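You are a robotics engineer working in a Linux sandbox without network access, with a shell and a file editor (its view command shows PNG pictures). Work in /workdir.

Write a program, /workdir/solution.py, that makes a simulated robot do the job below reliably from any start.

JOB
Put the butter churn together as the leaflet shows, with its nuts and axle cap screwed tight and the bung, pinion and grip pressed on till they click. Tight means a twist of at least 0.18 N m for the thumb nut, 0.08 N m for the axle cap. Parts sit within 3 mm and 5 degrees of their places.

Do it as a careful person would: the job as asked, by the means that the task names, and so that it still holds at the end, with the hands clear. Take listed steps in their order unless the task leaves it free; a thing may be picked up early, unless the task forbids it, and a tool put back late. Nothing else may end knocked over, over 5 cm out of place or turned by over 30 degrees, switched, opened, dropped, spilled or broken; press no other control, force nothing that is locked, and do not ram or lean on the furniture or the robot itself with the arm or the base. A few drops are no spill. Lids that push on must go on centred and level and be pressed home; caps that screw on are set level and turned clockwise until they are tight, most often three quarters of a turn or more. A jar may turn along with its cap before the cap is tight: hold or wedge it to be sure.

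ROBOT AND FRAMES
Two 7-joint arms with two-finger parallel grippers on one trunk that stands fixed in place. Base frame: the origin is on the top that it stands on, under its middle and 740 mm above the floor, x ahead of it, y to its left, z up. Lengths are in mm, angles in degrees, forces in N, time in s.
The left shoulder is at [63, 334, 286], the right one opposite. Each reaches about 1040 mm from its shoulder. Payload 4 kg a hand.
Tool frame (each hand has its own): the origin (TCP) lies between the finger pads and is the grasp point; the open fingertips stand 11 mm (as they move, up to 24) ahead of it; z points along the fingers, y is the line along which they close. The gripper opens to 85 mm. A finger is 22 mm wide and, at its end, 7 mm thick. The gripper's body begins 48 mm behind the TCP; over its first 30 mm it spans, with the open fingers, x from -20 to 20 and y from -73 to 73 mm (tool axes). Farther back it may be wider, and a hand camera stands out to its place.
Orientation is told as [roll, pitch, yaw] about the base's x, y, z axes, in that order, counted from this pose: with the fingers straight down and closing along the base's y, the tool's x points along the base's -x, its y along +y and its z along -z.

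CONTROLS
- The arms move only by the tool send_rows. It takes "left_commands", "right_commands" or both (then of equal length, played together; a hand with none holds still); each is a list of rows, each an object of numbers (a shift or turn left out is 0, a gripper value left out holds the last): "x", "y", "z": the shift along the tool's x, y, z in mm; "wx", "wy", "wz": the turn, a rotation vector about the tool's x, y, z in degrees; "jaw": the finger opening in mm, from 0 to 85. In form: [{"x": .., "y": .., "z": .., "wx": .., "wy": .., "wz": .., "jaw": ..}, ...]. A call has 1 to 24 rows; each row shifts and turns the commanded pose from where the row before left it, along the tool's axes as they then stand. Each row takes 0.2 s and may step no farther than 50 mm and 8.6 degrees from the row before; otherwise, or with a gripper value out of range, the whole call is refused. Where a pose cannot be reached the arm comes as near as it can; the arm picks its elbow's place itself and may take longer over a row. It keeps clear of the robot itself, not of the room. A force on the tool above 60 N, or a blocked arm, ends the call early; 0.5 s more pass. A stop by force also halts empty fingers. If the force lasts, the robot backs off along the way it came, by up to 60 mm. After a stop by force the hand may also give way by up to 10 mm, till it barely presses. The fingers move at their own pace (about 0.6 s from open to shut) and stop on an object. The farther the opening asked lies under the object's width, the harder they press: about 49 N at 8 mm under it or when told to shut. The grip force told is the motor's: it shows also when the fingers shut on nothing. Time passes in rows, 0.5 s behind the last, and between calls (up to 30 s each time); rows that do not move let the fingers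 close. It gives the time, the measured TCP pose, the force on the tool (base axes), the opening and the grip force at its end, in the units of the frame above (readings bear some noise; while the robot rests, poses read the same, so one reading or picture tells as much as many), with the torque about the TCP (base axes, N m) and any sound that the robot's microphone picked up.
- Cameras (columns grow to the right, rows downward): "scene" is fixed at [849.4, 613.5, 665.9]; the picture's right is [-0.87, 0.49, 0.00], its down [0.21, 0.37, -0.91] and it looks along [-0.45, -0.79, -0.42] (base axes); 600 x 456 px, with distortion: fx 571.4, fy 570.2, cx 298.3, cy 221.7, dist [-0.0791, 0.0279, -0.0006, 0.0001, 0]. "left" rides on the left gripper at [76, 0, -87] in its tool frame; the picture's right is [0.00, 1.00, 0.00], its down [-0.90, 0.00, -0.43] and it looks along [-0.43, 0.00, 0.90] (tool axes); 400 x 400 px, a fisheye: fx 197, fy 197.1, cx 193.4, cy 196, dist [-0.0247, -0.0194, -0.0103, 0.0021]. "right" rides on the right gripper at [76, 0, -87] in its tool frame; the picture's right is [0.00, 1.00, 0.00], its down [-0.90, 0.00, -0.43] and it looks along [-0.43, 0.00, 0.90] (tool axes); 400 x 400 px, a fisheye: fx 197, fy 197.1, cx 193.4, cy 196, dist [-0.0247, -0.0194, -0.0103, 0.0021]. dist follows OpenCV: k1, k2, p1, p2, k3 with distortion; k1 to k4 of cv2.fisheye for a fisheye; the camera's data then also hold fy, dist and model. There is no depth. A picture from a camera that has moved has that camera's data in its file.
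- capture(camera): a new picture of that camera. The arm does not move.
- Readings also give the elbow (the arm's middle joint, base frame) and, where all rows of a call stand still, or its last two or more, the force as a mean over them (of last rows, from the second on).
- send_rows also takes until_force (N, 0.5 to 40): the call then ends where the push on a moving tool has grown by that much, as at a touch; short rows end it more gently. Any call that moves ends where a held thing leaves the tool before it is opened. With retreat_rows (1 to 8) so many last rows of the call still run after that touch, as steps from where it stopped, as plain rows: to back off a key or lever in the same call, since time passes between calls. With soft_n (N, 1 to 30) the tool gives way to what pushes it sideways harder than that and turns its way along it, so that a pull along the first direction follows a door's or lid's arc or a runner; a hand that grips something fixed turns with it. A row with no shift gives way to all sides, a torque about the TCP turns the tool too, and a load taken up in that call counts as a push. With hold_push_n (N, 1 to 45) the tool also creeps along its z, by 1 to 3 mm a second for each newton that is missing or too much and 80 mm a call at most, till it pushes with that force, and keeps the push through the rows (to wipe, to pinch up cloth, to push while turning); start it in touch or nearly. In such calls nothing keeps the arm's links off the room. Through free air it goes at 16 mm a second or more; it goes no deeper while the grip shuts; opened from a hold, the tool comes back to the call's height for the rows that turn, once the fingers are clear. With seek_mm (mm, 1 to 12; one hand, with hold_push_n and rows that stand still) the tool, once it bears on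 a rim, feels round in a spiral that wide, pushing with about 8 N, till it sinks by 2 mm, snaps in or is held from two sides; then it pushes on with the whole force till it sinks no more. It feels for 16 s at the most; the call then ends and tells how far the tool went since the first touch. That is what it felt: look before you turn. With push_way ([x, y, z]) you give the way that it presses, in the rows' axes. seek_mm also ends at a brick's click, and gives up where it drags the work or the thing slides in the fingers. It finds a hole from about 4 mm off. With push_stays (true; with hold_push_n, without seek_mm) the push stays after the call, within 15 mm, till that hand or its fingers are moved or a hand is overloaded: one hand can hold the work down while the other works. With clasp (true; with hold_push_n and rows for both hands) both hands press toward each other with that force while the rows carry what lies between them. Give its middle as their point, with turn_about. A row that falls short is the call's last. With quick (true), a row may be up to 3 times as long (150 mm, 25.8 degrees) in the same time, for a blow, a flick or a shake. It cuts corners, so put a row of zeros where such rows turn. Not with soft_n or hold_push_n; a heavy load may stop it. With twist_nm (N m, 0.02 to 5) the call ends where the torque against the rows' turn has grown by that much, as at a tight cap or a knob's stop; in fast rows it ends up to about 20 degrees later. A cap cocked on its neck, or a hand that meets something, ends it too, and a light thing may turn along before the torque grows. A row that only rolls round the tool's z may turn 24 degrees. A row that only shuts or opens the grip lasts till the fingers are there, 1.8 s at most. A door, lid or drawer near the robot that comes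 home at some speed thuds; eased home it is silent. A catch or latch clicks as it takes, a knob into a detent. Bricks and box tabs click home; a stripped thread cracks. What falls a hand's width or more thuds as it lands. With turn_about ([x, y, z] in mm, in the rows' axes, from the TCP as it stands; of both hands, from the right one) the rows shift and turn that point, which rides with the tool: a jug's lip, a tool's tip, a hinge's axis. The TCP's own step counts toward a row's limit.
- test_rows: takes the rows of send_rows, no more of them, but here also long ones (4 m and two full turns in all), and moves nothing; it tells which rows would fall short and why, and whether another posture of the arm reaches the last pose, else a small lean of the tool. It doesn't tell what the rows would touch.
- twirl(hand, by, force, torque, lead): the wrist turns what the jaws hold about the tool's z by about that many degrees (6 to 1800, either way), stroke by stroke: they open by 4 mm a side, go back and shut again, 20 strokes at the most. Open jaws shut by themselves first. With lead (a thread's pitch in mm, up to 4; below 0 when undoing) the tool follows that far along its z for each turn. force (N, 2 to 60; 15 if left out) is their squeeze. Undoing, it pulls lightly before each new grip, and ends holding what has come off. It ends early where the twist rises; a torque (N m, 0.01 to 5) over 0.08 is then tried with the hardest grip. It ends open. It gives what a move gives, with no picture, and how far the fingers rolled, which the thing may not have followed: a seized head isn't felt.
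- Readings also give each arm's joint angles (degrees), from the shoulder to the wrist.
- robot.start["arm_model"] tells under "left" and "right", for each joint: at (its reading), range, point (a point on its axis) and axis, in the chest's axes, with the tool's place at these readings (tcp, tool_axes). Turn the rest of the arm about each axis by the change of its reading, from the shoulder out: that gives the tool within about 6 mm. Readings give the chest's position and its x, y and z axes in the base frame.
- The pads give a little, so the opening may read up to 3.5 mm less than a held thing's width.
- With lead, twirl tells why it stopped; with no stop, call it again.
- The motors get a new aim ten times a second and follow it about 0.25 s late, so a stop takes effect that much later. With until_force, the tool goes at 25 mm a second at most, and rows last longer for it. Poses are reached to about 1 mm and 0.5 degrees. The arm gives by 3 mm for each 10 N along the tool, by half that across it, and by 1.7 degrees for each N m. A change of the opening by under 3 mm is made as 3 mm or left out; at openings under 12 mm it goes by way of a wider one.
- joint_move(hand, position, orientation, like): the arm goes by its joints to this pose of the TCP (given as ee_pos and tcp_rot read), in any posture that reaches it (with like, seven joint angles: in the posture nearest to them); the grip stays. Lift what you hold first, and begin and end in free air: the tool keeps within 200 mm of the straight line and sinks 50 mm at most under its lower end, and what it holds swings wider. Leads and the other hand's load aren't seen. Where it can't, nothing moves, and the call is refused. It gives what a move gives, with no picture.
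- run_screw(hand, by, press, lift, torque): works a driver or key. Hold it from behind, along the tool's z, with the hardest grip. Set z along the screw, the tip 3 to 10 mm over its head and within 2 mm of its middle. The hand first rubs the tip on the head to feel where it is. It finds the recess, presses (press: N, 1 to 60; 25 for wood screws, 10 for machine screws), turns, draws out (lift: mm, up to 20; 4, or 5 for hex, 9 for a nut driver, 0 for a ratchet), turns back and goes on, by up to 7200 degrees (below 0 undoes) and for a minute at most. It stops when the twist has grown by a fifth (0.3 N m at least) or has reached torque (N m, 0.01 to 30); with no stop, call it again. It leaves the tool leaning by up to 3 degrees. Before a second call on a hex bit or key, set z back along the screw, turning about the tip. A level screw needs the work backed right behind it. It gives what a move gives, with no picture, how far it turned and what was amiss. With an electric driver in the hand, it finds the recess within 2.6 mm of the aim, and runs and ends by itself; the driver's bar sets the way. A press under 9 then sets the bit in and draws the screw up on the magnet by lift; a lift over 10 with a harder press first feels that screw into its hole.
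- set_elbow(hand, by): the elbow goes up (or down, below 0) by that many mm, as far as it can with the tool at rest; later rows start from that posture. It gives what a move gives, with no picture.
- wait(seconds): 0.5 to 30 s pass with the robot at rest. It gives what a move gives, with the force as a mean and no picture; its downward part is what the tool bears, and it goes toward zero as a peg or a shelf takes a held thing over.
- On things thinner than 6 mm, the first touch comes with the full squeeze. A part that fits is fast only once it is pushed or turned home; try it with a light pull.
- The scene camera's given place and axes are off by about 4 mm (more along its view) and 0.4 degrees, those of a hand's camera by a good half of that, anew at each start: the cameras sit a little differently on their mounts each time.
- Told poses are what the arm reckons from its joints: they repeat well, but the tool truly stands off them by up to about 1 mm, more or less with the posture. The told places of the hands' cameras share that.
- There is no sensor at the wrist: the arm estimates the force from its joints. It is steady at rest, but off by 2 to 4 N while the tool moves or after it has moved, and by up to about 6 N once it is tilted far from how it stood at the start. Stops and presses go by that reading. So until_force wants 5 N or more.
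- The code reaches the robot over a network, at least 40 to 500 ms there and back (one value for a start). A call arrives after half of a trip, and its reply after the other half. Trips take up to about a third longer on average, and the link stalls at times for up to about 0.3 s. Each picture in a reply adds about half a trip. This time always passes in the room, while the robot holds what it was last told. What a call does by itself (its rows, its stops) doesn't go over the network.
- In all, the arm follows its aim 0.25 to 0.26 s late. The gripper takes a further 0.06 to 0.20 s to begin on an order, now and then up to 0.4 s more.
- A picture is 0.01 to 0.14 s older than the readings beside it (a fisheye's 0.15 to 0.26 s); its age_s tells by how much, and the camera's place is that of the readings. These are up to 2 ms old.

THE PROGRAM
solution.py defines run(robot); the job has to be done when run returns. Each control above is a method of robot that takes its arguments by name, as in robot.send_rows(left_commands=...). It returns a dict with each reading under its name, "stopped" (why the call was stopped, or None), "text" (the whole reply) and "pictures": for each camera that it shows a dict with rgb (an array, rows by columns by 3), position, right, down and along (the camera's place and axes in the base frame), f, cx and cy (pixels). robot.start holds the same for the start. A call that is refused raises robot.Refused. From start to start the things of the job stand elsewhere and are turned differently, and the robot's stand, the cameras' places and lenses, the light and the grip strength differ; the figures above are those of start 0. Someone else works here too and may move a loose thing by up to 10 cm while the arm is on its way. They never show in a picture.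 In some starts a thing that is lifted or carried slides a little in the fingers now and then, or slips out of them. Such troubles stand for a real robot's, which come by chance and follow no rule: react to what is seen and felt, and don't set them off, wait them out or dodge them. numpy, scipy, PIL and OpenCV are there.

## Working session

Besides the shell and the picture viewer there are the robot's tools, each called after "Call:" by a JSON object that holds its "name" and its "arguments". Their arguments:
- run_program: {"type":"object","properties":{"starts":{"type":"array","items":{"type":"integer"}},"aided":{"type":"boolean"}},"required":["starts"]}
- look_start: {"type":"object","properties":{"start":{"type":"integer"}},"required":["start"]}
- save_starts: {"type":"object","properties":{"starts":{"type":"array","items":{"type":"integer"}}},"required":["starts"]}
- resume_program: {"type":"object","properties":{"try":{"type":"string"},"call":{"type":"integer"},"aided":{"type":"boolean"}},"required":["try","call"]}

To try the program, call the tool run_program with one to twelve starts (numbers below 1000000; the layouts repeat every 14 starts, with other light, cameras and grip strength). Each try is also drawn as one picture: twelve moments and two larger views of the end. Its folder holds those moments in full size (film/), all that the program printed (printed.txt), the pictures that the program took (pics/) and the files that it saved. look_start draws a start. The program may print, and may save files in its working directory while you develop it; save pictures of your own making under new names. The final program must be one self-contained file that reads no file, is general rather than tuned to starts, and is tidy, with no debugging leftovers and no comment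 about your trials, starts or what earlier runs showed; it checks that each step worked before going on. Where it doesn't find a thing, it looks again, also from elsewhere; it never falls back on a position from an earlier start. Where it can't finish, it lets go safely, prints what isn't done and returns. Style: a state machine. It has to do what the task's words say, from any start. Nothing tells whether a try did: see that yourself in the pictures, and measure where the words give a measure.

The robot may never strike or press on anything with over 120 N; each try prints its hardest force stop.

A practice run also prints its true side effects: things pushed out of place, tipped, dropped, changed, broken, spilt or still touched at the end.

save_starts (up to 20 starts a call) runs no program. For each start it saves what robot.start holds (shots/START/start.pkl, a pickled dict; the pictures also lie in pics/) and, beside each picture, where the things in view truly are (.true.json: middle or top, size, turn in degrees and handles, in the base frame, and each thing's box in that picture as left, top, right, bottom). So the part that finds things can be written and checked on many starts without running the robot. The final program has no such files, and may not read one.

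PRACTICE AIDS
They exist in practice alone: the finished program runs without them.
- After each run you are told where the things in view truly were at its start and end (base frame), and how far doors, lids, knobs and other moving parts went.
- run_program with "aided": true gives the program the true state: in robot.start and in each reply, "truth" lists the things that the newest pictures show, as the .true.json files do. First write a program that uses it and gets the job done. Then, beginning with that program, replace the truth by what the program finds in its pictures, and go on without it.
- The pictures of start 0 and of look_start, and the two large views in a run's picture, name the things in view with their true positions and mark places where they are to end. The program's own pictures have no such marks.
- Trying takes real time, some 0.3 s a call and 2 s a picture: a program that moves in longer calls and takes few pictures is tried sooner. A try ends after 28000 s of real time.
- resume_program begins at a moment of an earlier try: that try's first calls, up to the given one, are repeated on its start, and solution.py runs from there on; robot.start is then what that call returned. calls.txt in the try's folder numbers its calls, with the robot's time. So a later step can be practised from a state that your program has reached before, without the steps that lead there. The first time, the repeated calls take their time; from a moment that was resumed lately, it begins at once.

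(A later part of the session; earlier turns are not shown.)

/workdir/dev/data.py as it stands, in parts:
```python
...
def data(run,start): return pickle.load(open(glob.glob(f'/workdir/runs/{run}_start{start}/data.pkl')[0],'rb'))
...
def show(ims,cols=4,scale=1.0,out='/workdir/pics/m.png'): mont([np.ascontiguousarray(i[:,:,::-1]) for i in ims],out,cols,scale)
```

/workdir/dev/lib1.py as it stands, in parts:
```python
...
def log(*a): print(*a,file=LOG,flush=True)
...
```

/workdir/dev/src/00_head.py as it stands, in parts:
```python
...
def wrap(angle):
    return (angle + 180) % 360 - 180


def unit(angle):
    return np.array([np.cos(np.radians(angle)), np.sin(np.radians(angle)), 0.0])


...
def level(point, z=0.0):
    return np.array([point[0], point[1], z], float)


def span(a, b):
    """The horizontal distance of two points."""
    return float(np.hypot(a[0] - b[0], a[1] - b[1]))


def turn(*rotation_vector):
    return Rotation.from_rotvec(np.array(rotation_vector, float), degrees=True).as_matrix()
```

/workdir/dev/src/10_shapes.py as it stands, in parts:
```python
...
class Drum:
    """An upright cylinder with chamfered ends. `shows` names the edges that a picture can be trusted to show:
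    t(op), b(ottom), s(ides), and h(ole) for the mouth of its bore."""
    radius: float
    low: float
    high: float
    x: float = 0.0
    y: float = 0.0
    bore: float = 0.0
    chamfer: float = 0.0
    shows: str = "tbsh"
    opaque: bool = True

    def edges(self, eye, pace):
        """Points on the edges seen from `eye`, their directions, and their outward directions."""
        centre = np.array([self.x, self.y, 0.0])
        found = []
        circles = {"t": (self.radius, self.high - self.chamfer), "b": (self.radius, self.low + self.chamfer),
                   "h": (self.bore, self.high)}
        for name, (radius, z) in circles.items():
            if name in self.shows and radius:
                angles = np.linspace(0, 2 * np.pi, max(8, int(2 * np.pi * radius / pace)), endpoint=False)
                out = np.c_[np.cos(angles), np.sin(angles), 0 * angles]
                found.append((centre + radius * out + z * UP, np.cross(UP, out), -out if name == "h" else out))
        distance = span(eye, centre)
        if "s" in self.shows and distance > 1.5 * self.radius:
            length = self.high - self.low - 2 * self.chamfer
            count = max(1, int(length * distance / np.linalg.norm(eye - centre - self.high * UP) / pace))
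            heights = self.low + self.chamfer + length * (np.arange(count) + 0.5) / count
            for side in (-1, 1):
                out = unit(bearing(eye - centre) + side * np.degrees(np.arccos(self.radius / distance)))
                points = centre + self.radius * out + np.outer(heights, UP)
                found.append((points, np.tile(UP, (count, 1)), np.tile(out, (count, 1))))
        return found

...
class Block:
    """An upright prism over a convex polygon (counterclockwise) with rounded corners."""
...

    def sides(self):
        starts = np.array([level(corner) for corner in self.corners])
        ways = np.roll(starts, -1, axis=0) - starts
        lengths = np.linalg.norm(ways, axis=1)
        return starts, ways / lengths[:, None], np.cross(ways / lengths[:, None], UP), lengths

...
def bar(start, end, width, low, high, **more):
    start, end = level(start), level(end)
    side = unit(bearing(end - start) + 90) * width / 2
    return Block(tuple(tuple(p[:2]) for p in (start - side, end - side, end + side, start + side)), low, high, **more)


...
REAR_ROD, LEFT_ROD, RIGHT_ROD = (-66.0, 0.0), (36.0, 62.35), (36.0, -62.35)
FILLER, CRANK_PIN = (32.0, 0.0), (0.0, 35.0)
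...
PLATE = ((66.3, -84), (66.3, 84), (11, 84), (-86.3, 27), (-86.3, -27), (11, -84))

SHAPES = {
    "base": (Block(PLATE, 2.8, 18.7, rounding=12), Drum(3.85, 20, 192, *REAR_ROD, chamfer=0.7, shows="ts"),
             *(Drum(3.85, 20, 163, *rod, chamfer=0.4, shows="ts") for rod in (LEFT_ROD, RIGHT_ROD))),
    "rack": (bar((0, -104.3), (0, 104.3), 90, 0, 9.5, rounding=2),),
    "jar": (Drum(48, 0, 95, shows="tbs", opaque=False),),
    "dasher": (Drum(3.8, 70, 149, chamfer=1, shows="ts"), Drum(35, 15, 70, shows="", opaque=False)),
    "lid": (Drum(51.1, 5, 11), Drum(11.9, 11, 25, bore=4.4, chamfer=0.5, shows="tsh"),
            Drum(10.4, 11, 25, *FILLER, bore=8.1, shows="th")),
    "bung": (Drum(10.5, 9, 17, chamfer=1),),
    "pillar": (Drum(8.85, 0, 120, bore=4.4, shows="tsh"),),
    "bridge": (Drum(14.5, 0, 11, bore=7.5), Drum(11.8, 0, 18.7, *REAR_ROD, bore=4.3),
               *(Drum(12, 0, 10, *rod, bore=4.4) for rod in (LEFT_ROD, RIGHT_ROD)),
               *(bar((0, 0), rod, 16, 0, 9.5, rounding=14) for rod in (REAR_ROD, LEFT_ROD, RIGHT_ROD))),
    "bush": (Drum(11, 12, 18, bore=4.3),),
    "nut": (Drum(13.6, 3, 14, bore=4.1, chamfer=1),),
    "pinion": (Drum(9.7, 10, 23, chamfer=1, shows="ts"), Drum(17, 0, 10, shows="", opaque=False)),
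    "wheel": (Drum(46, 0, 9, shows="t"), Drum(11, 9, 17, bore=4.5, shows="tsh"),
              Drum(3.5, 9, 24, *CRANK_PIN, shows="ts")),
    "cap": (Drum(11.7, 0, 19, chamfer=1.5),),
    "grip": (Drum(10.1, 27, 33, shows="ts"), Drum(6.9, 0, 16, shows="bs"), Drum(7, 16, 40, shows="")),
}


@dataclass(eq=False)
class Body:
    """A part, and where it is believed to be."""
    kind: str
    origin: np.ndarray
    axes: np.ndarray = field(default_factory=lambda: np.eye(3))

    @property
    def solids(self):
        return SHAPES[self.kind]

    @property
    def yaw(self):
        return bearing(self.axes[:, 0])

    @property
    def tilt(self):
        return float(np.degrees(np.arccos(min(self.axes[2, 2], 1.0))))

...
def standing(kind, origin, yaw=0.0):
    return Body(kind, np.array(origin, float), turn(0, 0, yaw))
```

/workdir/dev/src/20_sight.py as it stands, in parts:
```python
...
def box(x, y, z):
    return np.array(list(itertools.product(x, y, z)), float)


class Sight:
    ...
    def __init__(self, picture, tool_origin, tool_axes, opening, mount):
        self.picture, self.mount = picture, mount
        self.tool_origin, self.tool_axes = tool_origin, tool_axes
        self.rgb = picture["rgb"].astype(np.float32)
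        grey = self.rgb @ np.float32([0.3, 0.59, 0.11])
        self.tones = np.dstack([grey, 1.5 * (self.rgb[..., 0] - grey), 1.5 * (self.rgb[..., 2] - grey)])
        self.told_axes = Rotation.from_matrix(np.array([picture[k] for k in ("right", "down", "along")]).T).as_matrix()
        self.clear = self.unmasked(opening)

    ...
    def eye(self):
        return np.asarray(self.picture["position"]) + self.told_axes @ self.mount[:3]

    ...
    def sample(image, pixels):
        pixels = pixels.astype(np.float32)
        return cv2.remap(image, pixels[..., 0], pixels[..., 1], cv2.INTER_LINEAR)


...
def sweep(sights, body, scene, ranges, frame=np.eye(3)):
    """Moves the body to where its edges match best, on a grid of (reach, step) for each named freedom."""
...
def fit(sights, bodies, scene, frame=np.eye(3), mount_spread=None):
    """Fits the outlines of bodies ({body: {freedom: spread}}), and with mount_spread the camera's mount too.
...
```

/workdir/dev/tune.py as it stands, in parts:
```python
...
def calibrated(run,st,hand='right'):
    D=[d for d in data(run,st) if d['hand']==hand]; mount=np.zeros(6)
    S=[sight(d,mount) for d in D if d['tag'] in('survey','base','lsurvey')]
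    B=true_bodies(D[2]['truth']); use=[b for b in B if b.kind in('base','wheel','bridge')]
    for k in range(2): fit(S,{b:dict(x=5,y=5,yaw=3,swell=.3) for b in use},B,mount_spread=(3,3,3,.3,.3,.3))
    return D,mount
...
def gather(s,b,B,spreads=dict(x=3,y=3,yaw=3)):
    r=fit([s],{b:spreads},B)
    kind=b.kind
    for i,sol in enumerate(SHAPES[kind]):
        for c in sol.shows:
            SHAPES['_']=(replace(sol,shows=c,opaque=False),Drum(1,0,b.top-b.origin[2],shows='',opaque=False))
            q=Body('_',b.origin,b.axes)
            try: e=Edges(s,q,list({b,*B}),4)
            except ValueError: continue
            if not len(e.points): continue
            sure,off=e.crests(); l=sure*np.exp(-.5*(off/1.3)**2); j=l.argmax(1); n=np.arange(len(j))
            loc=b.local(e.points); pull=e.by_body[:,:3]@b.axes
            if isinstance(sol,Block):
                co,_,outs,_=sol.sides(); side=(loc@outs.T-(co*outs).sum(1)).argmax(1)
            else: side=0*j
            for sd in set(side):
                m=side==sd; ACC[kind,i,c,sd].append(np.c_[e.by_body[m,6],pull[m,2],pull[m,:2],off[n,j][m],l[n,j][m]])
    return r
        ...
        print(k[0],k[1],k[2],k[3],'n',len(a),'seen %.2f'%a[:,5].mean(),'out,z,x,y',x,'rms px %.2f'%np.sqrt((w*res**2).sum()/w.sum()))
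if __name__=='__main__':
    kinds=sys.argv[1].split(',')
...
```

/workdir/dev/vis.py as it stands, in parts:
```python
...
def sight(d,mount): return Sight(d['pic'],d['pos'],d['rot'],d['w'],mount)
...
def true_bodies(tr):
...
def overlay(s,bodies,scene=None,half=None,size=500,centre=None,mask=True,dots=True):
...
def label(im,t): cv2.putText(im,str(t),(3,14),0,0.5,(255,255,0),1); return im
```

View /workdir/pics/m.png

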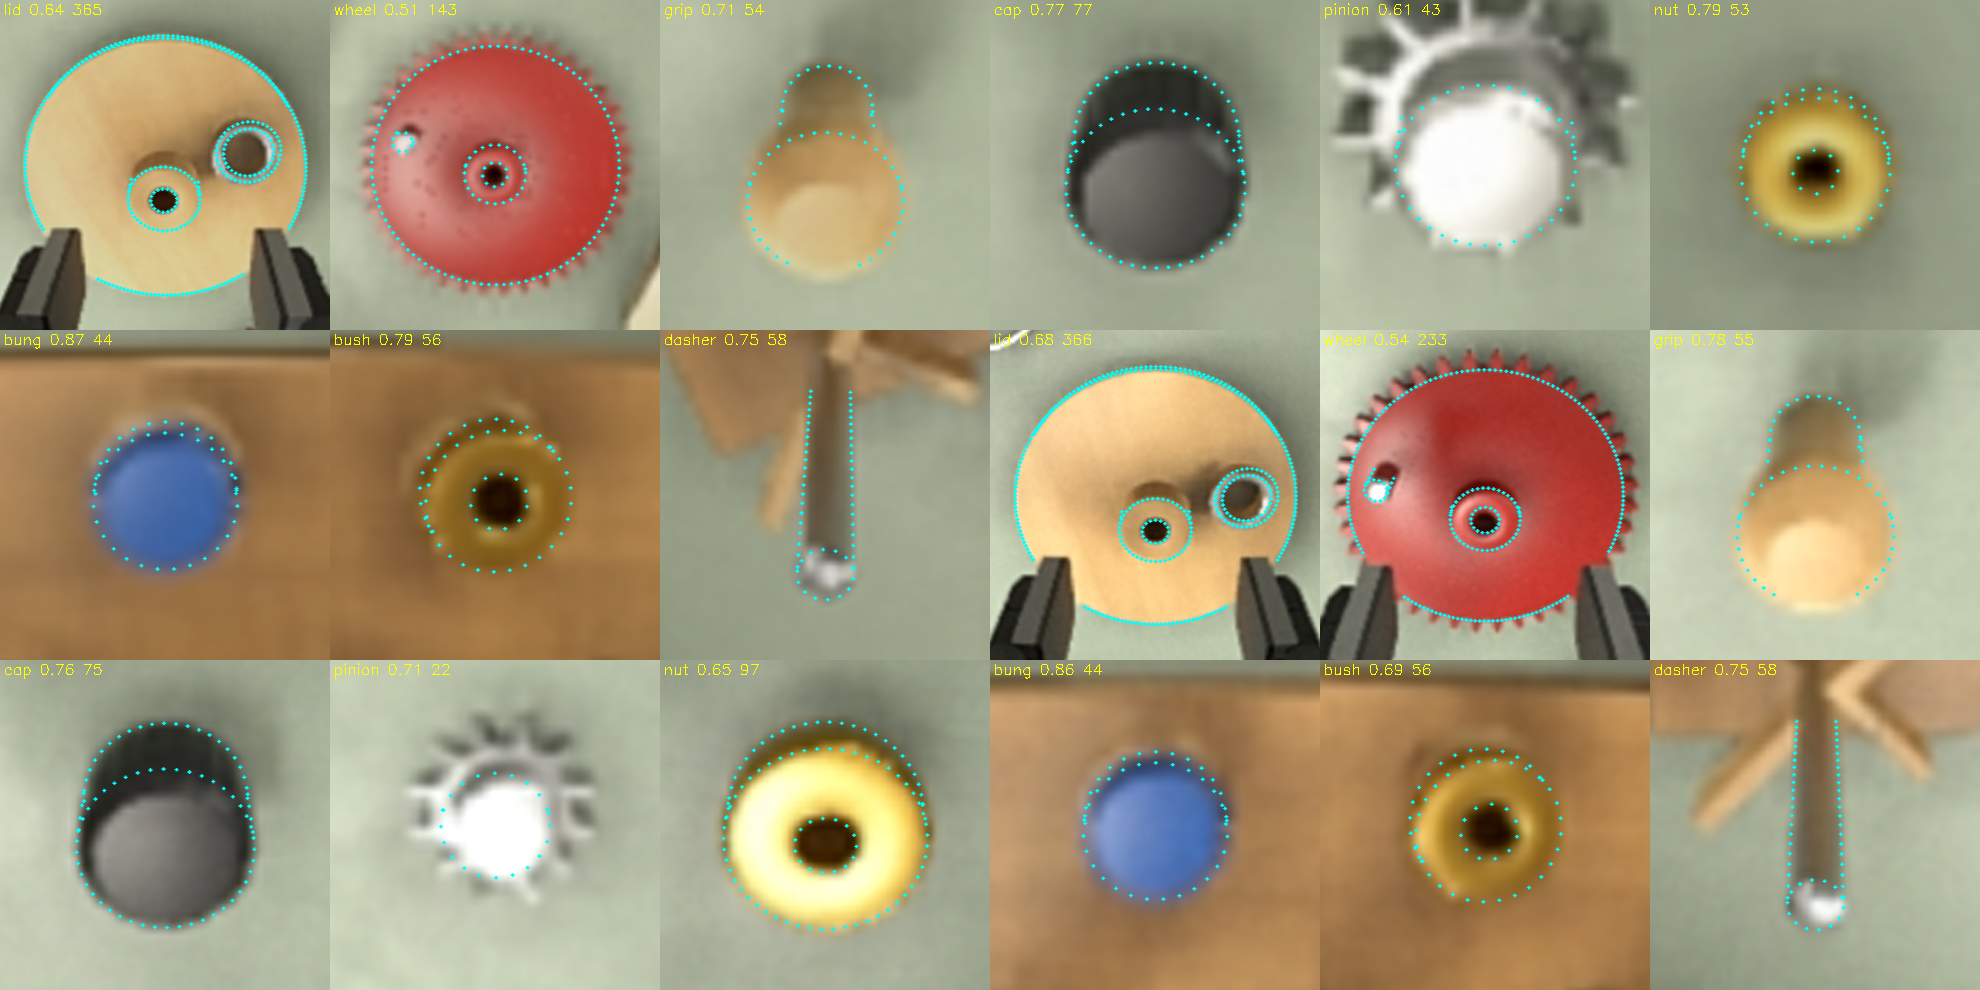

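```bash
cd /workdir; python3 - <<'E'
f='dev/src/10_shapes.py'; s=open(f).read()
a=s.index('        circles = {"t"'); b=s.index('        distance = span(eye, centre)')
s=s[:a]+'''        circles = {"t": (self.radius, self.high - self.chamfer), "f": (self.radius - self.chamfer, self.high),
                   "b": (self.radius, self.low + self.chamfer), "h": (self.bore, self.high)}
        for name, (radius, z) in circles.items():
            if name in self.shows and radius:
                angles = np.linspace(0, 2 * np.pi, max(8, int(2 * np.pi * radius / pace)), endpoint=False)
                out = np.c_[np.cos(angles), np.sin(angles), 0 * angles]
                if name in "tf":
                    out = out[(out @ (eye - centre) > self.radius) == (name == "f")]
                found.append((centre + radius * out + z * UP, np.cross(UP, out), -out if name == "h" else out))
'''+s[b:]
s=s.replace('''    t(op), b(ottom), s(ides), and h(ole) for the mouth of its bore."""''','''    the t(op)'s outline, the near edge of its f(ace), the b(ottom), the s(ides) and the mouth of its h(ole)."""''')
s=s.replace('shows: str = "tbsh"','shows: str = "tfbsh"')
a=s.index('SHAPES = {'); b=s.index('@dataclass(eq=False)')
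s=s[:a]+'''SHAPES = {
    "base": (Block(PLATE, 2.8, 18.7, rounding=12), Drum(3.85, 20, 192, *REAR_ROD, chamfer=0.7, shows="ts"),
             *(Drum(3.85, 20, 163, *rod, chamfer=0.4, shows="ts") for rod in (LEFT_ROD, RIGHT_ROD))),
    "rack": (bar((0, -104.3), (0, 104.3), 90, 0, 9.5, rounding=2),),
    "jar": (Drum(48, 0, 95, opaque=False),),
    "dasher": (Drum(3.8, 70, 149, chamfer=1, shows="ts"), Drum(35, 15, 70, shows="", opaque=False)),
    "lid": (Drum(51.1, 5, 11), Drum(11.9, 11, 25, bore=4.4, chamfer=0.5, shows="tfsh"),
            Drum(10.4, 11, 25, *FILLER, bore=8.1, shows="tfh")),
    "bung": (Drum(10.5, 9, 17, chamfer=1),),
    "pillar": (Drum(8.85, 0, 120, bore=4.4, shows="tfsh"),),
    "bridge": (Drum(14.5, 0, 11, bore=7.5), Drum(11.8, 0, 18.7, *REAR_ROD, bore=4.3),
               *(Drum(12, 0, 10, *rod, bore=4.4) for rod in (LEFT_ROD, RIGHT_ROD)),
               *(bar((0, 0), rod, 16, 0, 9.5, rounding=14) for rod in (REAR_ROD, LEFT_ROD, RIGHT_ROD))),
    "bush": (Drum(11, 12, 18, bore=4.3),),
    "nut": (Drum(13.6, 3, 14, bore=4.1, chamfer=1),),
    "pinion": (Drum(9.7, 10, 23, chamfer=1.5, shows="tfs"), Drum(12.7, 0, 10, shows="tf"),
               Drum(17, 0, 10, shows="", opaque=False)),
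    "wheel": (Drum(47, 0, 9, shows="tf"), Drum(11, 9, 17, bore=4.5, shows="tfsh"),
              Drum(3.5, 9, 24, *CRANK_PIN, shows="tfs"), Drum(51.5, 0, 9, shows="", opaque=False)),
    "cap": (Drum(11.7, 0, 19, chamfer=1.8),),
    "grip": (Drum(10.1, 27, 33, shows="ts"), Drum(6.9, 0, 16, shows="bs"), Drum(7, 16, 40, shows="t")),
}


'''+s[b:]
open(f,'w').write(s)
E
python3 dev/tune.py base,jar,dasher,lid,bung,bush,nut,pinion,wheel,cap,grip | grep -v "base 0 b"; cat > /tmp/t4.py <<'E'
exec(open('/workdir/dev/tune.py').read().split("if __name__")[0])
for st in range(100,108):
    D,mount=calibrated('015',st); out=[]
    for d in D:
        s=sight(d,mount); B=true_bodies(d['truth']); bs=[b for b in B if b.kind=='base']
        if not bs or span(bs[0].origin,s.eye)>170 or s.eye[2]<280: continue
        b=bs[0]; o=b.origin.copy(); y=b.yaw; r=fit([s],{b:dict(x=2,y=2,z=2,yaw=3,swell=.3)},B); out.append(np.r_[b.origin-o,b.yaw-y])
    print(st,mount); print(np.array(out).T)
E
python3 /tmp/t4.py
```

```text
base 0 t 0 n 4694 seen 0.94 out,z,x,y [ 0.06 -0.86] rms px 0.30
base 0 t 1 n 848 seen 0.95 out,z,x,y [ 0.06 -0.54] rms px 0.20
base 0 t 2 n 2772 seen 0.93 out,z,x,y [ 0.16 -0.92] rms px 0.27
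base 0 t 3 n 861 seen 0.92 out,z,x,y [ 0.19 -0.89] rms px 0.23
base 0 t 4 n 2815 seen 0.93 out,z,x,y [-0.06 -0.39] rms px 0.26
base 0 t 5 n 941 seen 0.94 out,z,x,y [ 0.1  -0.03] rms px 0.20
base 1 s 0 n 7667 seen 0.74 out,z,x,y [-0.06 -0.    0.02  0.01] rms px 0.49
base 1 t 0 n 233 seen 0.71 out,z,x,y [-0.41  0.21 -0.18 -0.08] rms px 0.60
base 2 s 0 n 4352 seen 0.86 out,z,x,y [-0.12  0.    0.05  0.07] rms px 0.39
base 2 t 0 n 320 seen 0.81 out,z,x,y [-0.61  1.04 -0.28  0.08] rms px 0.50
base 3 s 0 n 4584 seen 0.81 out,z,x,y [-0.04 -0.    0.04 -0.05] rms px 0.41
base 3 t 0 n 268 seen 0.65 out,z,x,y [-0.29  0.62 -0.02  0.05] rms px 0.58
cap 0 b 0 n 465 seen 0.93 out,z,x,y [-0.1  -0.74] rms px 0.28
cap 0 f 0 n 335 seen 0.60 out,z,x,y [-0.47  0.01] rms px 0.69
cap 0 s 0 n 180 seen 0.95 out,z,x,y [0. 0.] rms px 0.23
cap 0 t 0 n 474 seen 0.94 out,z,x,y [-0.08 -0.13] rms px 0.27
dasher 0 s 0 n 915 seen 0.89 out,z,x,y [-0.13 -0.  ] rms px 0.32
dasher 0 t 0 n 67 seen 0.77 out,z,x,y [-0.19 -0.01] rms px 0.69
grip 0 s 0 n 56 seen 0.94 out,z,x,y [-0.07 -0.  ] rms px 0.22
grip 0 t 0 n 312 seen 0.91 out,z,x,y [-0.05  0.77] rms px 0.29
grip 1 b 0 n 286 seen 0.86 out,z,x,y [ 0.02 -0.17] rms px 0.38
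grip 1 s 0 n 131 seen 0.90 out,z,x,y [-0.06  0.  ] rms px 0.32
grip 2 t 0 n 283 seen 0.73 out,z,x,y [ 0.37 -0.84] rms px 0.70
jar 0 b 0 n 1866 seen 0.60 out,z,x,y [-0.29 -0.68] rms px 0.60
jar 0 f 0 n 587 seen 0.61 out,z,x,y [-0.02  0.09] rms px 0.59
jar 0 s 0 n 606 seen 0.60 out,z,x,y [-0.11 -0.  ] rms px 0.71
jar 0 t 0 n 1011 seen 0.68 out,z,x,y [-0.07  0.37] rms px 0.46
lid 0 b 0 n 649 seen 0.77 out,z,x,y [-0.08  3.38] rms px 0.43
lid 0 f 0 n 545 seen 0.85 out,z,x,y [0.14 0.69] rms px 0.35
lid 0 s 0 n 10 seen 0.87 out,z,x,y [0.03 0.  ] rms px 0.23
lid 0 t 0 n 1165 seen 0.87 out,z,x,y [ 0.21 -0.39] rms px 0.26
lid 1 f 0 n 193 seen 0.65 out,z,x,y [ 0.4  -0.34] rms px 0.47
lid 1 h 0 n 164 seen 0.90 out,z,x,y [ 0.08 -0.38] rms px 0.28
lid 1 s 0 n 58 seen 0.61 out,z,x,y [-0.09  0.  ] rms px 0.64
lid 1 t 0 n 246 seen 0.47 out,z,x,y [-0.23 -0.57] rms px 0.64
lid 2 f 0 n 176 seen 0.67 out,z,x,y [-0.26 -0.02 -0.44  0.23] rms px 0.76
lid 2 h 0 n 310 seen 0.70 out,z,x,y [-0.13 -0.53 -0.14 -0.2 ] rms px 0.79
lid 2 t 0 n 219 seen 0.53 out,z,x,y [-0.48  0.5  -0.88 -0.05] rms px 0.86
nut 0 b 0 n 361 seen 0.42 out,z,x,y [-0.6   0.28] rms px 0.59
nut 0 f 0 n 283 seen 0.70 out,z,x,y [ 0.36 -0.54] rms px 0.69
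nut 0 h 0 n 183 seen 0.95 out,z,x,y [ 0.03 -0.03] rms px 0.36
nut 0 s 0 n 64 seen 0.78 out,z,x,y [-0.34  0.  ] rms px 0.70
nut 0 t 0 n 352 seen 0.94 out,z,x,y [-0.31  0.63] rms px 0.31
pinion 0 f 0 n 95 seen 0.72 out,z,x,y [-0.12 -0.47] rms px 0.74
pinion 0 s 0 n 34 seen 0.71 out,z,x,y [-0.04  0.  ] rms px 0.74
pinion 0 t 0 n 132 seen 0.74 out,z,x,y [-0.37  0.79] rms px 0.64
pinion 1 f 0 n 147 seen 0.84 out,z,x,y [ 0.05 -0.05] rms px 0.40
pinion 1 t 0 n 86 seen 0.69 out,z,x,y [-0.11 -0.3 ] rms px 0.68
wheel 0 f 0 n 284 seen 0.71 out,z,x,y [ 0.07 -0.21] rms px 0.49
wheel 0 t 0 n 546 seen 0.68 out,z,x,y [-0.15 -0.15] rms px 0.77
wheel 1 f 0 n 97 seen 0.72 out,z,x,y [-0.74 -0.28] rms px 0.46
wheel 1 h 0 n 89 seen 0.79 out,z,x,y [0.48 0.61] rms px 0.53
wheel 1 s 0 n 20 seen 0.51 out,z,x,y [-0.77 -0.  ] rms px 0.80
wheel 1 t 0 n 118 seen 0.73 out,z,x,y [-0.42  0.51] rms px 0.49
wheel 2 f 0 n 30 seen 0.72 out,z,x,y [-0.46 -0.5   0.03 -0.41] rms px 0.77
wheel 2 s 0 n 32 seen 0.73 out,z,x,y [-0.23  0.   -0.02 -0.14] rms px 0.80
wheel 2 t 0 n 31 seen 0.82 out,z,x,y [-0.47  0.5  -0.14 -0.26] rms px 0.55
100 [-0.46  1.    4.39  0.17  0.28  0.35]
[[ 0.08 -0.55 -0.46  0.21]
 [-0.32 -0.22 -0.59 -0.33]
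 [-0.57  0.3  -1.74 -0.07]
 [-0.12  0.28  0.16  0.01]]
101 [-1.76  3.1  -1.53 -0.01  0.04  0.09]
[[-0.35 -0.61 -1.13 -0.36]
 [-0.28 -0.13 -0.45 -0.65]
 [-0.45  1.   -1.14  0.13]
 [-0.02  0.22  0.2   0.09]]
102 [ 3.02  1.78  1.44 -0.13  0.1   0.13]
[[ 0.6   0.79  0.35  0.7 ]
 [-0.38 -0.19 -0.47 -0.57]
 [-0.56  0.6  -0.3   0.28]
 [ 0.13  0.2   0.01  0.07]]
103 [ 1.54  0.75 -0.61  0.35  0.03 -0.06]
[[-0.24 -0.81 -0.81 -0.24]
 [-0.56 -0.47 -0.9  -0.48]
 [-0.01 -0.05 -1.54 -0.06]
 [-0.11  0.39  0.35  0.07]]
104 [ 0.04  0.71 -0.23  0.11  0.31 -0.23]
[[-0.16 -0.4  -1.17  0.37]
 [ 0.87  0.86  0.31  0.7 ]
 [-1.17 -0.63 -2.67 -0.25]
 [ 0.31  0.62  0.61  0.58]]
105 [-1.54  2.04  0.36  0.1   0.19  0.14]
[[ 0.54  0.59  0.12  0.76]
 [ 0.22  0.48  0.03 -0.01]
 [-0.64  0.32 -1.    0.01]
 [ 0.3   0.66  0.66  0.55]]
106 [-1.94  0.58  2.27 -0.03  0.    0.2 ]
[[-1.77 -1.33 -1.   -0.86]
 [-0.12  0.26 -0.71 -0.04]
 [-2.24 -0.36 -1.61 -1.03]
 [-0.01 -0.19 -0.16  0.02]]
107 [ 0.31  2.37  1.04  0.11 -0.02  0.13]
[[ 0.02 -0.67 -0.93  0.11]
 [ 0.66 -0.07  0.01 -0.04]
 [ 0.17  0.39 -1.18  0.19]
 [-0.11  0.14  0.14  0.18]]
```

```bash
cd /workdir; python3 - <<'E'
f='dev/src/10_shapes.py'; s=open(f).read()
s=s.replace("Block(PLATE, 2.8, 18.7,","Block(PLATE, 2.5, 18.2,").replace("*REAR_ROD, chamfer=0.7,","*REAR_ROD, chamfer=0.8,")
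s=s.replace("Drum(51.1, 5, 11)","Drum(51.2, 8, 11)").replace("Drum(11, 9, 17, bore=4.5,","Drum(10.6, 9, 17, bore=4.2,").replace("Drum(3.5, 9, 24,","Drum(3.2, 9, 24,")
s=s.replace("Drum(13.6, 3, 14, bore=4.1, chamfer=1)","Drum(13.4, 4, 14, bore=4.1, chamfer=0.6)").replace("Drum(11.7, 0, 19, chamfer=1.8)","Drum(11.7, -0.7, 19, chamfer=2)")
s=s.replace('''    kind: str
    origin: np.ndarray
    axes: np.ndarray = field(default_factory=lambda: np.eye(3))

    @property
    def solids(self):
        return SHAPES[self.kind]
''','''    kind: str
    origin: np.ndarray
    axes: np.ndarray
    solids: tuple
''')
s=s.replace("turn(0, 0, yaw))","turn(0, 0, yaw), SHAPES[kind])")
s=s.replace('''    def edges(self, eye, pace):
        """Points''','''    def shifted(self, x, y, z):
        return replace(self, x=self.x + x, y=self.y + y, low=self.low + z, high=self.high + z)

    def edges(self, eye, pace):
        """Points''')
s=s.replace('''    def sides(self):''','''    def shifted(self, x, y, z):
        return replace(self, corners=tuple((a + x, b + y) for a, b in self.corners), low=self.low + z, high=self.high + z)

    def sides(self):''')
open(f,'w').write(s)
f='dev/tune.py'; s=open(f).read()
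s=s.replace("q=Body('_',b.origin,b.axes)","q=Body('_',b.origin,b.axes,SHAPES['_'])"); open(f,'w').write(s)
E
cat > dev/src/30_search.py <<'E'
# ---------------------------------------------------------------- finding by colour

# Colours as the middle and spread of (log red/green, log blue/green), counted from the table's own colour.
COLOURS = {
    "table": (0.0, 0.0, 0.025, 0.03), "glass": (-0.04, 0.04, 0.025, 0.03), "cream": (0.11, -0.04, 0.03, 0.04),
    "wood": (0.28, -0.26, 0.07, 0.1), "brass": (0.29, -0.75, 0.1, 0.22), "red": (0.95, 0.04, 0.28, 0.1),
    "blue": (-0.28, 0.55, 0.14, 0.17), "grey": (0.065, 0.1, 0.035, 0.04),
}
# For each part: its colour, the height at which that shows, and the turns to try.
LOOKS = {
    "base": ("cream", 18, range(-48, 49, 6)), "rack": ("wood", 10, range(-60, 61, 5)),
    "bridge": ("red", 9, range(-180, 180, 6)), "wheel": ("red", 9, (0,)), "lid": ("wood", 11, (0,)),
    "jar": ("glass", 45, (0,)), "nut": ("brass", 11, (0,)), "pinion": ("steel", 13, (0,)), "cap": ("black", 11, (0,)),
    "grip": ("wood", 26, (0,)), "bung": ("blue", 12, (0,)), "bush": ("brass", 12, (0,)),
}
TABLE = ((0, 460), (-735, 70))
CELL = 2.0


def colour_shares(sight):
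    """For each colour, how well each pixel has it."""
    logs = np.log(cv2.GaussianBlur(sight.rgb, (0, 0), 0.7) + 6)
    tints = np.dstack([logs[..., 0] - logs[..., 1], logs[..., 2] - logs[..., 1], logs[..., 1]])
    spots = sight.pixels(box(np.arange(100, 450, 7), np.arange(-720, 0, 7), (0,)))[None]
    tints -= np.median(sight.sample(tints, spots)[sight.sample(sight.clear, spots) > 0.9], axis=0)
    likely = {name: (1 + (((tints[..., 0] - u) / du) ** 2 + ((tints[..., 1] - v) / dv) ** 2) / 6) ** -4
              for name, (u, v, du, dv) in COLOURS.items()}
    shares = {name: value / (sum(likely.values()) + 0.003) for name, value in likely.items()}
    dark = np.clip((-0.25 - tints[..., 2]) / 0.25, 0, 1)
    shares["black"], shares["steel"] = shares["grey"] * dark, shares["grey"] * (1 - 0.8 * dark)
    return shares


def seen_colour(sights, colour, points):
    """How well the points (rows, columns, 3) have a colour over all the pictures, and how well they are in view."""
    total, weights = np.zeros((2, *points.shape[:2]), np.float32)
    for sight in sights:
        if sight.shares is None:
            sight.shares = colour_shares(sight)
        pixels, rays = sight.pixels(points), sight.eye - points
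        weight = sight.sample(sight.clear, pixels) * (rays[..., 2] / np.linalg.norm(rays, axis=2)).clip(0) ** 6
        total += weight * sight.sample(sight.shares[colour], pixels)
        weights += weight
    return total / (weights + 0.01), weights


def search(sights, kind, area=TABLE, foot=0.0, count=4):
    """The places in an area where a part's colour has the part's shape, as (score, body), best first."""
    colour, height, yaws = LOOKS[kind]
    half = int((np.abs(np.flatnonzero(footprint(kind, 0, 80)[0].any(0)) - 80).max() + 6) * (1.2 if len(yaws) > 1 else 1))
    xs, ys = (np.arange(low - half * CELL, high + half * CELL, CELL) for low, high in area)
    share, weights = seen_colour(sights, colour, box(xs, ys, (foot + height,)).reshape(len(xs), len(ys), 3))
    known = np.minimum(weights * 20, 1)
    scores = []
    for yaw in yaws:
        inner, outer = (cv2.filter2D(share * known, -1, mask) / np.maximum(cv2.filter2D(known, -1, mask), 0.6 * mask.sum())
                        for mask in footprint(kind, yaw, half))
        scores.append((inner - outer)[half:-half, half:-half])
    best = np.max(scores, axis=0)
    peaks = np.argwhere((best == ndimage.maximum_filter(best, 11)) & (best > 0.1))
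    found = []
    for i, j in sorted(peaks.tolist(), key=lambda peak: -best[tuple(peak)])[:count]:
        yaw = yaws[np.argmax([score[i, j] for score in scores])]
        body = standing(kind, (xs[i + half], ys[j + half], foot), yaw)
        if kind in ("lid", "wheel"):
            face_mark(sights, body)
        found.append((float(best[i, j]), body))
    return found


def footprint(kind, yaw, half):
    """Masks of a part's footprint and of a band round it."""
    steps = np.arange(-half, half + 1) * CELL
    points = box(steps, steps, (0,)) @ turn(0, 0, yaw)
    solids = [solid for solid in SHAPES[kind] if solid.shows]
    outside = np.min([solid.outside(points) for solid in solids], axis=0).reshape(len(steps), -1)
    return np.float32(outside < -1), np.float32((outside > 5) & (outside < 11))


def face_mark(sights, body):
    """Turns the lid to where its steel filler neck shows, or the wheel to where its steel pin shows."""
    spot, radius = (FILLER, 9.3) if body.kind == "lid" else (CRANK_PIN, 1.5)
    yaws = np.arange(-180, 180, 3.0)
    ring = np.array([level(spot, 23) + radius * unit(angle) for angle in range(0, 360, 20)])
    points = np.array([body.origin + ring @ turn(0, 0, yaw).T for yaw in yaws])
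    share, weights = seen_colour(sights, LOOKS[body.kind][0], points)
    body.axes = turn(0, 0, yaws[np.argmax(((1 - share) * np.minimum(weights * 20, 1)).sum(1))])


def measure(sights, body, scene, reach=8.0):
    """Fits a standing part that is within reach of where it is believed to be. Returns the share of its edges seen."""
    turned = body.kind in ("base", "rack", "bridge", "lid", "wheel")
    sweep(sights, body, scene, {"x": (reach, reach / 8), "y": (reach, reach / 8), **({"yaw": (6, 1.5)} if turned else {})})
    shown, count = fit(sights, {body: {"x": 3, "y": 3, "swell": 0.2, **({"yaw": 4} if turned else {})}}, scene)[0]
    return shown if count >= 12 else 0.0


E
sed -i 's/        self.picture, self.mount = picture, mount/        self.picture, self.mount, self.shares = picture, mount, None/' dev/src/20_sight.py
cat > /tmp/t5.py <<'E'
exec(open('/workdir/dev/tune.py').read().split("if __name__")[0])
import time
kinds=sys.argv[1].split(',')
R={}
for st in range(100,108):
    for hand in ('right','left'):
        D=[d for d in data('015',st) if d['hand']==hand and 'survey' in d['tag']]; mount=np.zeros(6); S=[sight(d,mount) for d in D]
        B=[b for d in D for b in true_bodies(d['truth'])]
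        for k in kinds:
            if hand=='left' and k!='jar': continue
            t=time.time(); out=[]
            for sc,b in search(S,k,foot=11 if k in('bung','bush') else 0,count=3):
                tb=min([q for q in B if q.kind==k],key=lambda q:span(q.origin,b.origin)); e0=span(tb.origin,b.origin); y0=wrap(b.yaw-tb.yaw)
                sh=measure(S,b,[]); e=span(tb.origin,b.origin)
                out.append((f'OK {sc:.2f}/{sh:.2f} e{e0:.0f}>{e:.1f}'+(f' y{y0:.0f}>{wrap(b.yaw-tb.yaw):.1f}' if k in('base','rack','bridge','lid','wheel') else '')) if e0<15 else f'no {sc:.2f}/{sh:.2f}@{b.origin[0]:.0f},{b.origin[1]:.0f}')
            R.setdefault(k+hand[0],[]).append(f'{st} '+' | '.join(out)+f' {time.time()-t:.1f}s')
for k,v in R.items(): print(k); print('\n'.join(v))
E
python3 /tmp/t5.py base,rack,bridge,wheel,lid,jar,nut,pinion,cap,grip,bung
```

```text
baser
100 OK 0.75/0.55 e2>1.4 y0>0.2 | no 0.13/0.12@230,-110 | no 0.11/0.20@4,-670 1.0s
101 OK 0.84/0.53 e1>1.8 y-1>0.6 0.9s
102 OK 0.66/0.41 e3>4.2 y-1>0.2 | no 0.41/0.16@197,-424 | no 0.16/0.15@266,-106 1.1s
103 OK 0.85/0.55 e3>1.2 y0>-0.4 | no 0.12/0.21@-10,-584 1.1s
104 OK 0.77/0.61 e2>2.4 y2>-0.1 1.1s
105 OK 0.83/0.67 e1>1.5 y2>0.7 | no 0.14/0.19@-4,-572 1.1s
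106 OK 0.86/0.54 e2>1.8 y0>-0.1 1.0s
107 OK 0.76/0.64 e0>1.0 y0>0.2 | no 0.44/0.17@198,-419 | no 0.11/0.21@-9,-574 1.3s
rackr
100 OK 0.61/0.64 e5>2.3 y-1>0.3 | no 0.34/0.33@332,89 | no 0.29/0.17@250,-102 0.8s
101 OK 0.57/0.52 e3>1.3 y1>0.2 | no 0.37/0.53@371,82 | no 0.35/0.23@183,-152 0.8s
102 OK 0.54/0.60 e5>3.6 y1>-0.5 | no 0.34/0.33@336,90 | no 0.32/0.21@311,-48 0.9s
103 OK 0.57/0.59 e5>3.6 y3>0.3 | no 0.36/0.19@218,-59 | no 0.36/0.18@217,-154 1.0s
104 OK 0.59/0.67 e6>4.8 y-1>-0.4 | no 0.35/0.56@370,85 | no 0.32/0.33@181,-24 1.1s
105 OK 0.55/0.69 e3>1.6 y-2>0.2 | no 0.36/0.57@370,84 | no 0.35/0.30@192,-23 1.0s
106 OK 0.60/0.60 e3>1.7 y-2>-0.5 | no 0.36/0.15@150,-31 | no 0.36/0.21@182,-87 1.0s
107 OK 0.61/0.62 e3>1.4 y1>0.5 | no 0.39/0.20@294,-54 | no 0.37/0.20@297,-127 1.1s
bridger
100 OK 0.91/0.64 e3>3.1 y-1>0.4 | no 0.34/0.24@359,-560 | no 0.33/0.26@335,-676 2.1s
101 OK 0.87/0.52 e1>1.7 y2>0.1 | no 0.33/0.27@225,-679 | no 0.32/0.21@279,-569 2.1s
102 OK 0.81/0.55 e4>5.3 y-1>0.0 | no 0.31/0.23@410,-578 | no 0.30/0.24@315,-653 2.2s
103 OK 0.93/0.63 e2>1.8 y1>0.3 | no 0.34/0.23@303,-577 | no 0.33/0.24@317,-699 2.4s
104 OK 0.91/0.64 e3>2.0 y0>0.1 | no 0.33/0.24@355,-612 | no 0.32/0.34@308,-730 2.6s
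105 OK 0.88/0.62 e2>1.1 y1>0.8 | no 0.33/0.26@407,-581 | no 0.32/0.25@305,-645 2.5s
106 OK 0.90/0.62 e2>2.6 y2>0.3 | no 0.33/0.24@355,-560 | no 0.32/0.26@246,-611 2.6s
107 OK 0.90/0.59 e1>2.0 y1>0.2 | no 0.33/0.22@356,-588 | no 0.32/0.24@251,-649 2.9s
wheelr
100 OK 0.88/0.60 e2>2.8 y3>1.6 | no 0.25/0.16@284,-602 | no 0.23/0.17@316,-610 0.2s
101 OK 0.89/0.50 e3>2.5 y3>2.3 | no 0.23/0.16@282,-640 | no 0.23/0.22@252,-653 0.2s
102 OK 0.84/0.49 e5>5.1 y4>1.4 | no 0.25/0.19@352,-639 | no 0.21/0.18@388,-644 0.2s
103 OK 0.93/0.62 e1>1.1 y3>0.9 | no 0.24/0.18@245,-639 | no 0.22/0.17@280,-640 0.2s
104 OK 0.92/0.58 e1>1.2 y3>1.6 | no 0.24/0.19@273,-639 | no 0.22/0.18@321,-632 0.3s
105 OK 0.91/0.63 e1>1.8 y0>0.9 | no 0.26/0.22@341,-634 | no 0.23/0.16@375,-639 0.3s
106 OK 0.92/0.60 e2>1.3 y0>1.6 | no 0.25/0.16@284,-606 | no 0.22/0.16@314,-612 0.3s
107 OK 0.90/0.55 e2>1.7 y1>1.3 | no 0.25/0.17@289,-641 | no 0.23/0.15@322,-646 0.3s
lidr
100 OK 0.64/0.57 e5>3.9 y-159>-162.8 | no 0.51/0.28@126,-574 | no 0.32/0.22@355,32 0.2s
101 OK 0.81/0.66 e3>1.8 y-1>-6.0 | no 0.45/0.28@56,-513 | no 0.36/0.31@56,-644 0.2s
102 OK 0.51/0.52 e5>5.2 y-127>-125.6 | no 0.42/0.28@65,-563 | no 0.36/0.33@118,-679 0.3s
103 OK 0.82/0.71 e1>1.6 y-1>-7.2 | no 0.51/0.32@102,-571 | no 0.32/0.21@336,27 0.3s
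104 OK 0.74/0.71 e4>2.3 y-4>-9.5 | no 0.49/0.31@119,-581 | no 0.33/0.33@111,-693 0.3s
105 OK 0.80/0.79 e4>1.5 y-4>-7.5 | no 0.41/0.31@61,-564 | no 0.37/0.30@120,-670 0.3s
106 OK 0.83/0.71 e2>0.5 y1>-8.2 | no 0.47/0.24@145,-517 | no 0.37/0.30@161,-640 0.3s
107 OK 0.83/0.74 e1>1.3 y0>-6.0 | no 0.53/0.26@99,-574 | no 0.32/0.20@353,29 0.3s
jarr
100 OK 0.28/0.49 e15>4.4 | no 0.22/0.09@42,-187 | no 0.13/0.16@76,-190 0.2s
101 no 0.23/0.16@148,-200 | OK 0.20/0.38 e6>3.9 | no 0.15/0.15@179,-259 0.2s
102 OK 0.27/0.39 e7>4.7 | no 0.23/0.11@63,-182 | no 0.21/0.14@100,-185 0.2s
103 no 0.28/0.43@80,-204 | no 0.27/0.11@28,-184 0.2s
104 no 0.29/0.43@79,-205 0.2s
105 no 0.29/0.38@94,-204 | no 0.25/0.13@33,-172 0.2s
106 no 0.30/0.17@106,-187 | no 0.12/0.16@38,-145 0.2s
107 no 0.31/0.32@85,-194 | no 0.25/0.10@20,-162 0.2s
nutr
100 OK 0.90/0.65 e3>3.6 | OK 0.89/0.68 e3>2.8 | no 0.71/0.39@102,-698 0.1s
101 OK 0.84/0.52 e0>1.9 | OK 0.84/0.50 e2>2.4 | no 0.69/0.37@72,-635 0.1s
102 OK 0.85/0.52 e4>6.2 | OK 0.82/0.52 e4>5.7 | no 0.62/0.48@134,-664 0.1s
103 OK 0.91/0.65 e2>1.4 | OK 0.91/0.68 e1>1.3 | no 0.62/0.41@105,-693 0.1s
104 OK 0.88/0.66 e1>0.2 | OK 0.88/0.63 e1>1.5 | no 0.64/0.48@140,-695 0.1s
105 OK 0.88/0.65 e1>1.5 | OK 0.88/0.62 e0>2.0 | no 0.66/0.42@129,-653 0.1s
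106 OK 0.90/0.65 e0>0.4 | OK 0.90/0.62 e2>1.8 | no 0.65/0.42@182,-626 0.2s
107 OK 0.84/0.67 e2>1.8 | OK 0.81/0.59 e1>1.9 | no 0.69/0.38@103,-699 0.2s
pinionr
100 OK 0.88/0.55 e3>2.7 | no 0.56/0.44@371,65 | no 0.40/0.42@181,72 0.1s
101 OK 0.82/0.47 e1>4.0 | no 0.56/0.41@373,62 | no 0.49/0.51@185,66 0.1s
102 OK 0.82/0.51 e4>5.2 | no 0.57/0.52@370,66 | no 0.42/0.53@188,65 0.1s
103 OK 0.86/0.61 e1>2.1 | no 0.55/0.43@369,65 | no 0.45/0.48@182,65 0.1s
104 OK 0.87/0.63 e1>1.3 | no 0.58/0.45@372,66 | no 0.46/0.56@169,69 0.1s
105 OK 0.86/0.53 e1>2.9 | no 0.58/0.40@372,68 | no 0.53/0.50@182,71 0.1s
106 OK 0.86/0.59 e3>2.5 | no 0.28/0.20@96,-345 | no 0.24/0.27@197,-727 0.1s
107 OK 0.85/0.46 e1>0.8 | no 0.58/0.40@369,60 | no 0.51/0.47@181,71 0.2s
capr
100 OK 0.77/0.66 e5>4.1 | no 0.31/0.17@43,3 | no 0.30/0.30@23,35 0.1s
101 OK 0.73/0.49 e1>1.3 | no 0.37/0.31@21,36 | no 0.29/0.13@52,-15 0.1s
102 OK 0.71/0.48 e4>5.2 | no 0.33/0.27@6,45 | no 0.24/0.23@2,14 0.1s
103 OK 0.75/0.71 e1>1.5 | no 0.32/0.28@25,30 | no 0.31/0.14@50,4 0.1s
104 OK 0.75/0.70 e1>0.6 | no 0.29/0.33@29,32 | no 0.28/0.15@47,-6 0.1s
105 OK 0.73/0.73 e2>1.3 | no 0.30/0.27@10,52 | no 0.29/0.13@50,-13 0.1s
106 OK 0.77/0.66 e2>0.9 | no 0.39/0.30@246,-732 | no 0.32/0.27@16,39 0.1s
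107 OK 0.70/0.64 e2>1.3 | no 0.40/0.31@27,31 | no 0.29/0.16@51,-22 0.2s
gripr
100 OK 0.71/0.59 e3>4.1 | no 0.56/0.37@333,-5 | no 0.50/0.35@364,-4 0.1s
101 OK 0.82/0.65 e2>2.1 | no 0.54/0.42@334,-10 | no 0.48/0.36@370,2 0.1s
102 no 0.54/0.38@334,-4 | OK 0.53/0.45 e6>4.8 | no 0.49/0.33@365,-4 0.1s
103 OK 0.83/0.62 e1>2.0 | no 0.51/0.46@331,-10 | no 0.46/0.42@368,8 0.1s
104 OK 0.77/0.68 e1>0.6 | no 0.54/0.42@333,-7 | no 0.48/0.48@371,12 0.2s
105 OK 0.81/0.76 e3>1.7 | no 0.53/0.41@334,-8 | no 0.48/0.41@370,3 0.1s
106 OK 0.80/0.70 e1>0.4 | no 0.54/0.46@332,38 | no 0.52/0.37@368,36 0.1s
107 OK 0.84/0.76 e3>2.2 | no 0.54/0.43@334,-8 | no 0.49/0.38@370,10 0.2s
bungr
100 OK 0.94/0.67 e4>3.5 | no 0.22/0.60@352,67 0.1s
101 OK 0.91/0.57 e3>2.2 | no 0.22/0.61@353,60 | no 0.12/0.37@9,56 0.1s
102 OK 0.92/0.54 e4>6.0 | no 0.22/0.56@354,70 0.1s
103 OK 0.95/0.70 e1>2.1 | no 0.20/0.54@349,61 0.1s
104 OK 0.95/0.65 e1>2.3 | no 0.21/0.59@352,63 0.1s
105 OK 0.95/0.70 e1>1.9 | no 0.20/0.60@352,61 0.1s
106 OK 0.94/0.71 e4>2.3 0.1s
107 OK 0.94/0.71 e1>1.8 | no 0.21/0.24@14,21 | no 0.18/0.53@351,62 0.2s
jarl
100 no 0.21/0.19@48,-219 | OK 0.16/0.61 e2>1.9 0.1s
101 no 0.24/0.22@154,-242 0.1s
102 no 0.27/0.19@68,-203 | OK 0.12/0.46 e6>4.2 0.2s
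103 no 0.25/0.15@47,-195 | OK 0.22/0.52 e8>2.2 | no 0.17/0.18@56,-234 0.2s
104 no 0.25/0.24@41,-219 | OK 0.21/0.50 e1>2.0 0.2s
105 no 0.28/0.19@58,-211 | OK 0.19/0.54 e6>3.6 0.2s
106 no 0.25/0.24@42,-180 | OK 0.21/0.52 e3>3.7 | no 0.12/0.18@114,-175 0.2s
107 no 0.29/0.20@51,-195 | OK 0.20/0.51 e4>1.3 0.2s
```

```bash
cd /workdir; cat > /tmp/t6.py <<'E'
exec(open('/workdir/dev/tune.py').read().split("if __name__")[0])
ims=[]
for st in (102,103,104,106):
    D,mount=calibrated('015',st)
    for d in (D[4],[x for x in D if x['tag']=='lid'][0]):
        s=sight(d,mount); B=true_bodies(d['truth']); b=[b for b in B if b.kind=='lid'][0]
        r=fit([s],{b:dict(x=2,y=2)},B); ims.append(label(overlay(s,[b],B,size=330,mask=False,centre=s.pixels(b.at((20,0),20)),half=32*197/np.linalg.norm(s.eye-b.origin)),f'{r[0][0]:.2f} {r[0][1]} {b.yaw:.0f}'))
for st in (102,103,104,106):
    D,mount=calibrated('015',st,'left')
    d=D[-1]; s=sight(d,mount); B=true_bodies(d['truth']); b=[b for b in B if b.kind=='jar'][0]
    r=fit([s],{b:dict(x=2,y=2)},B); ims.append(label(overlay(s,[b],B,size=330,dots=st%2),f'{r[0][0]:.2f} {r[0][1]}'))
show(ims,6)
E
python3 /tmp/t6.py
```

```text
(no output)
```

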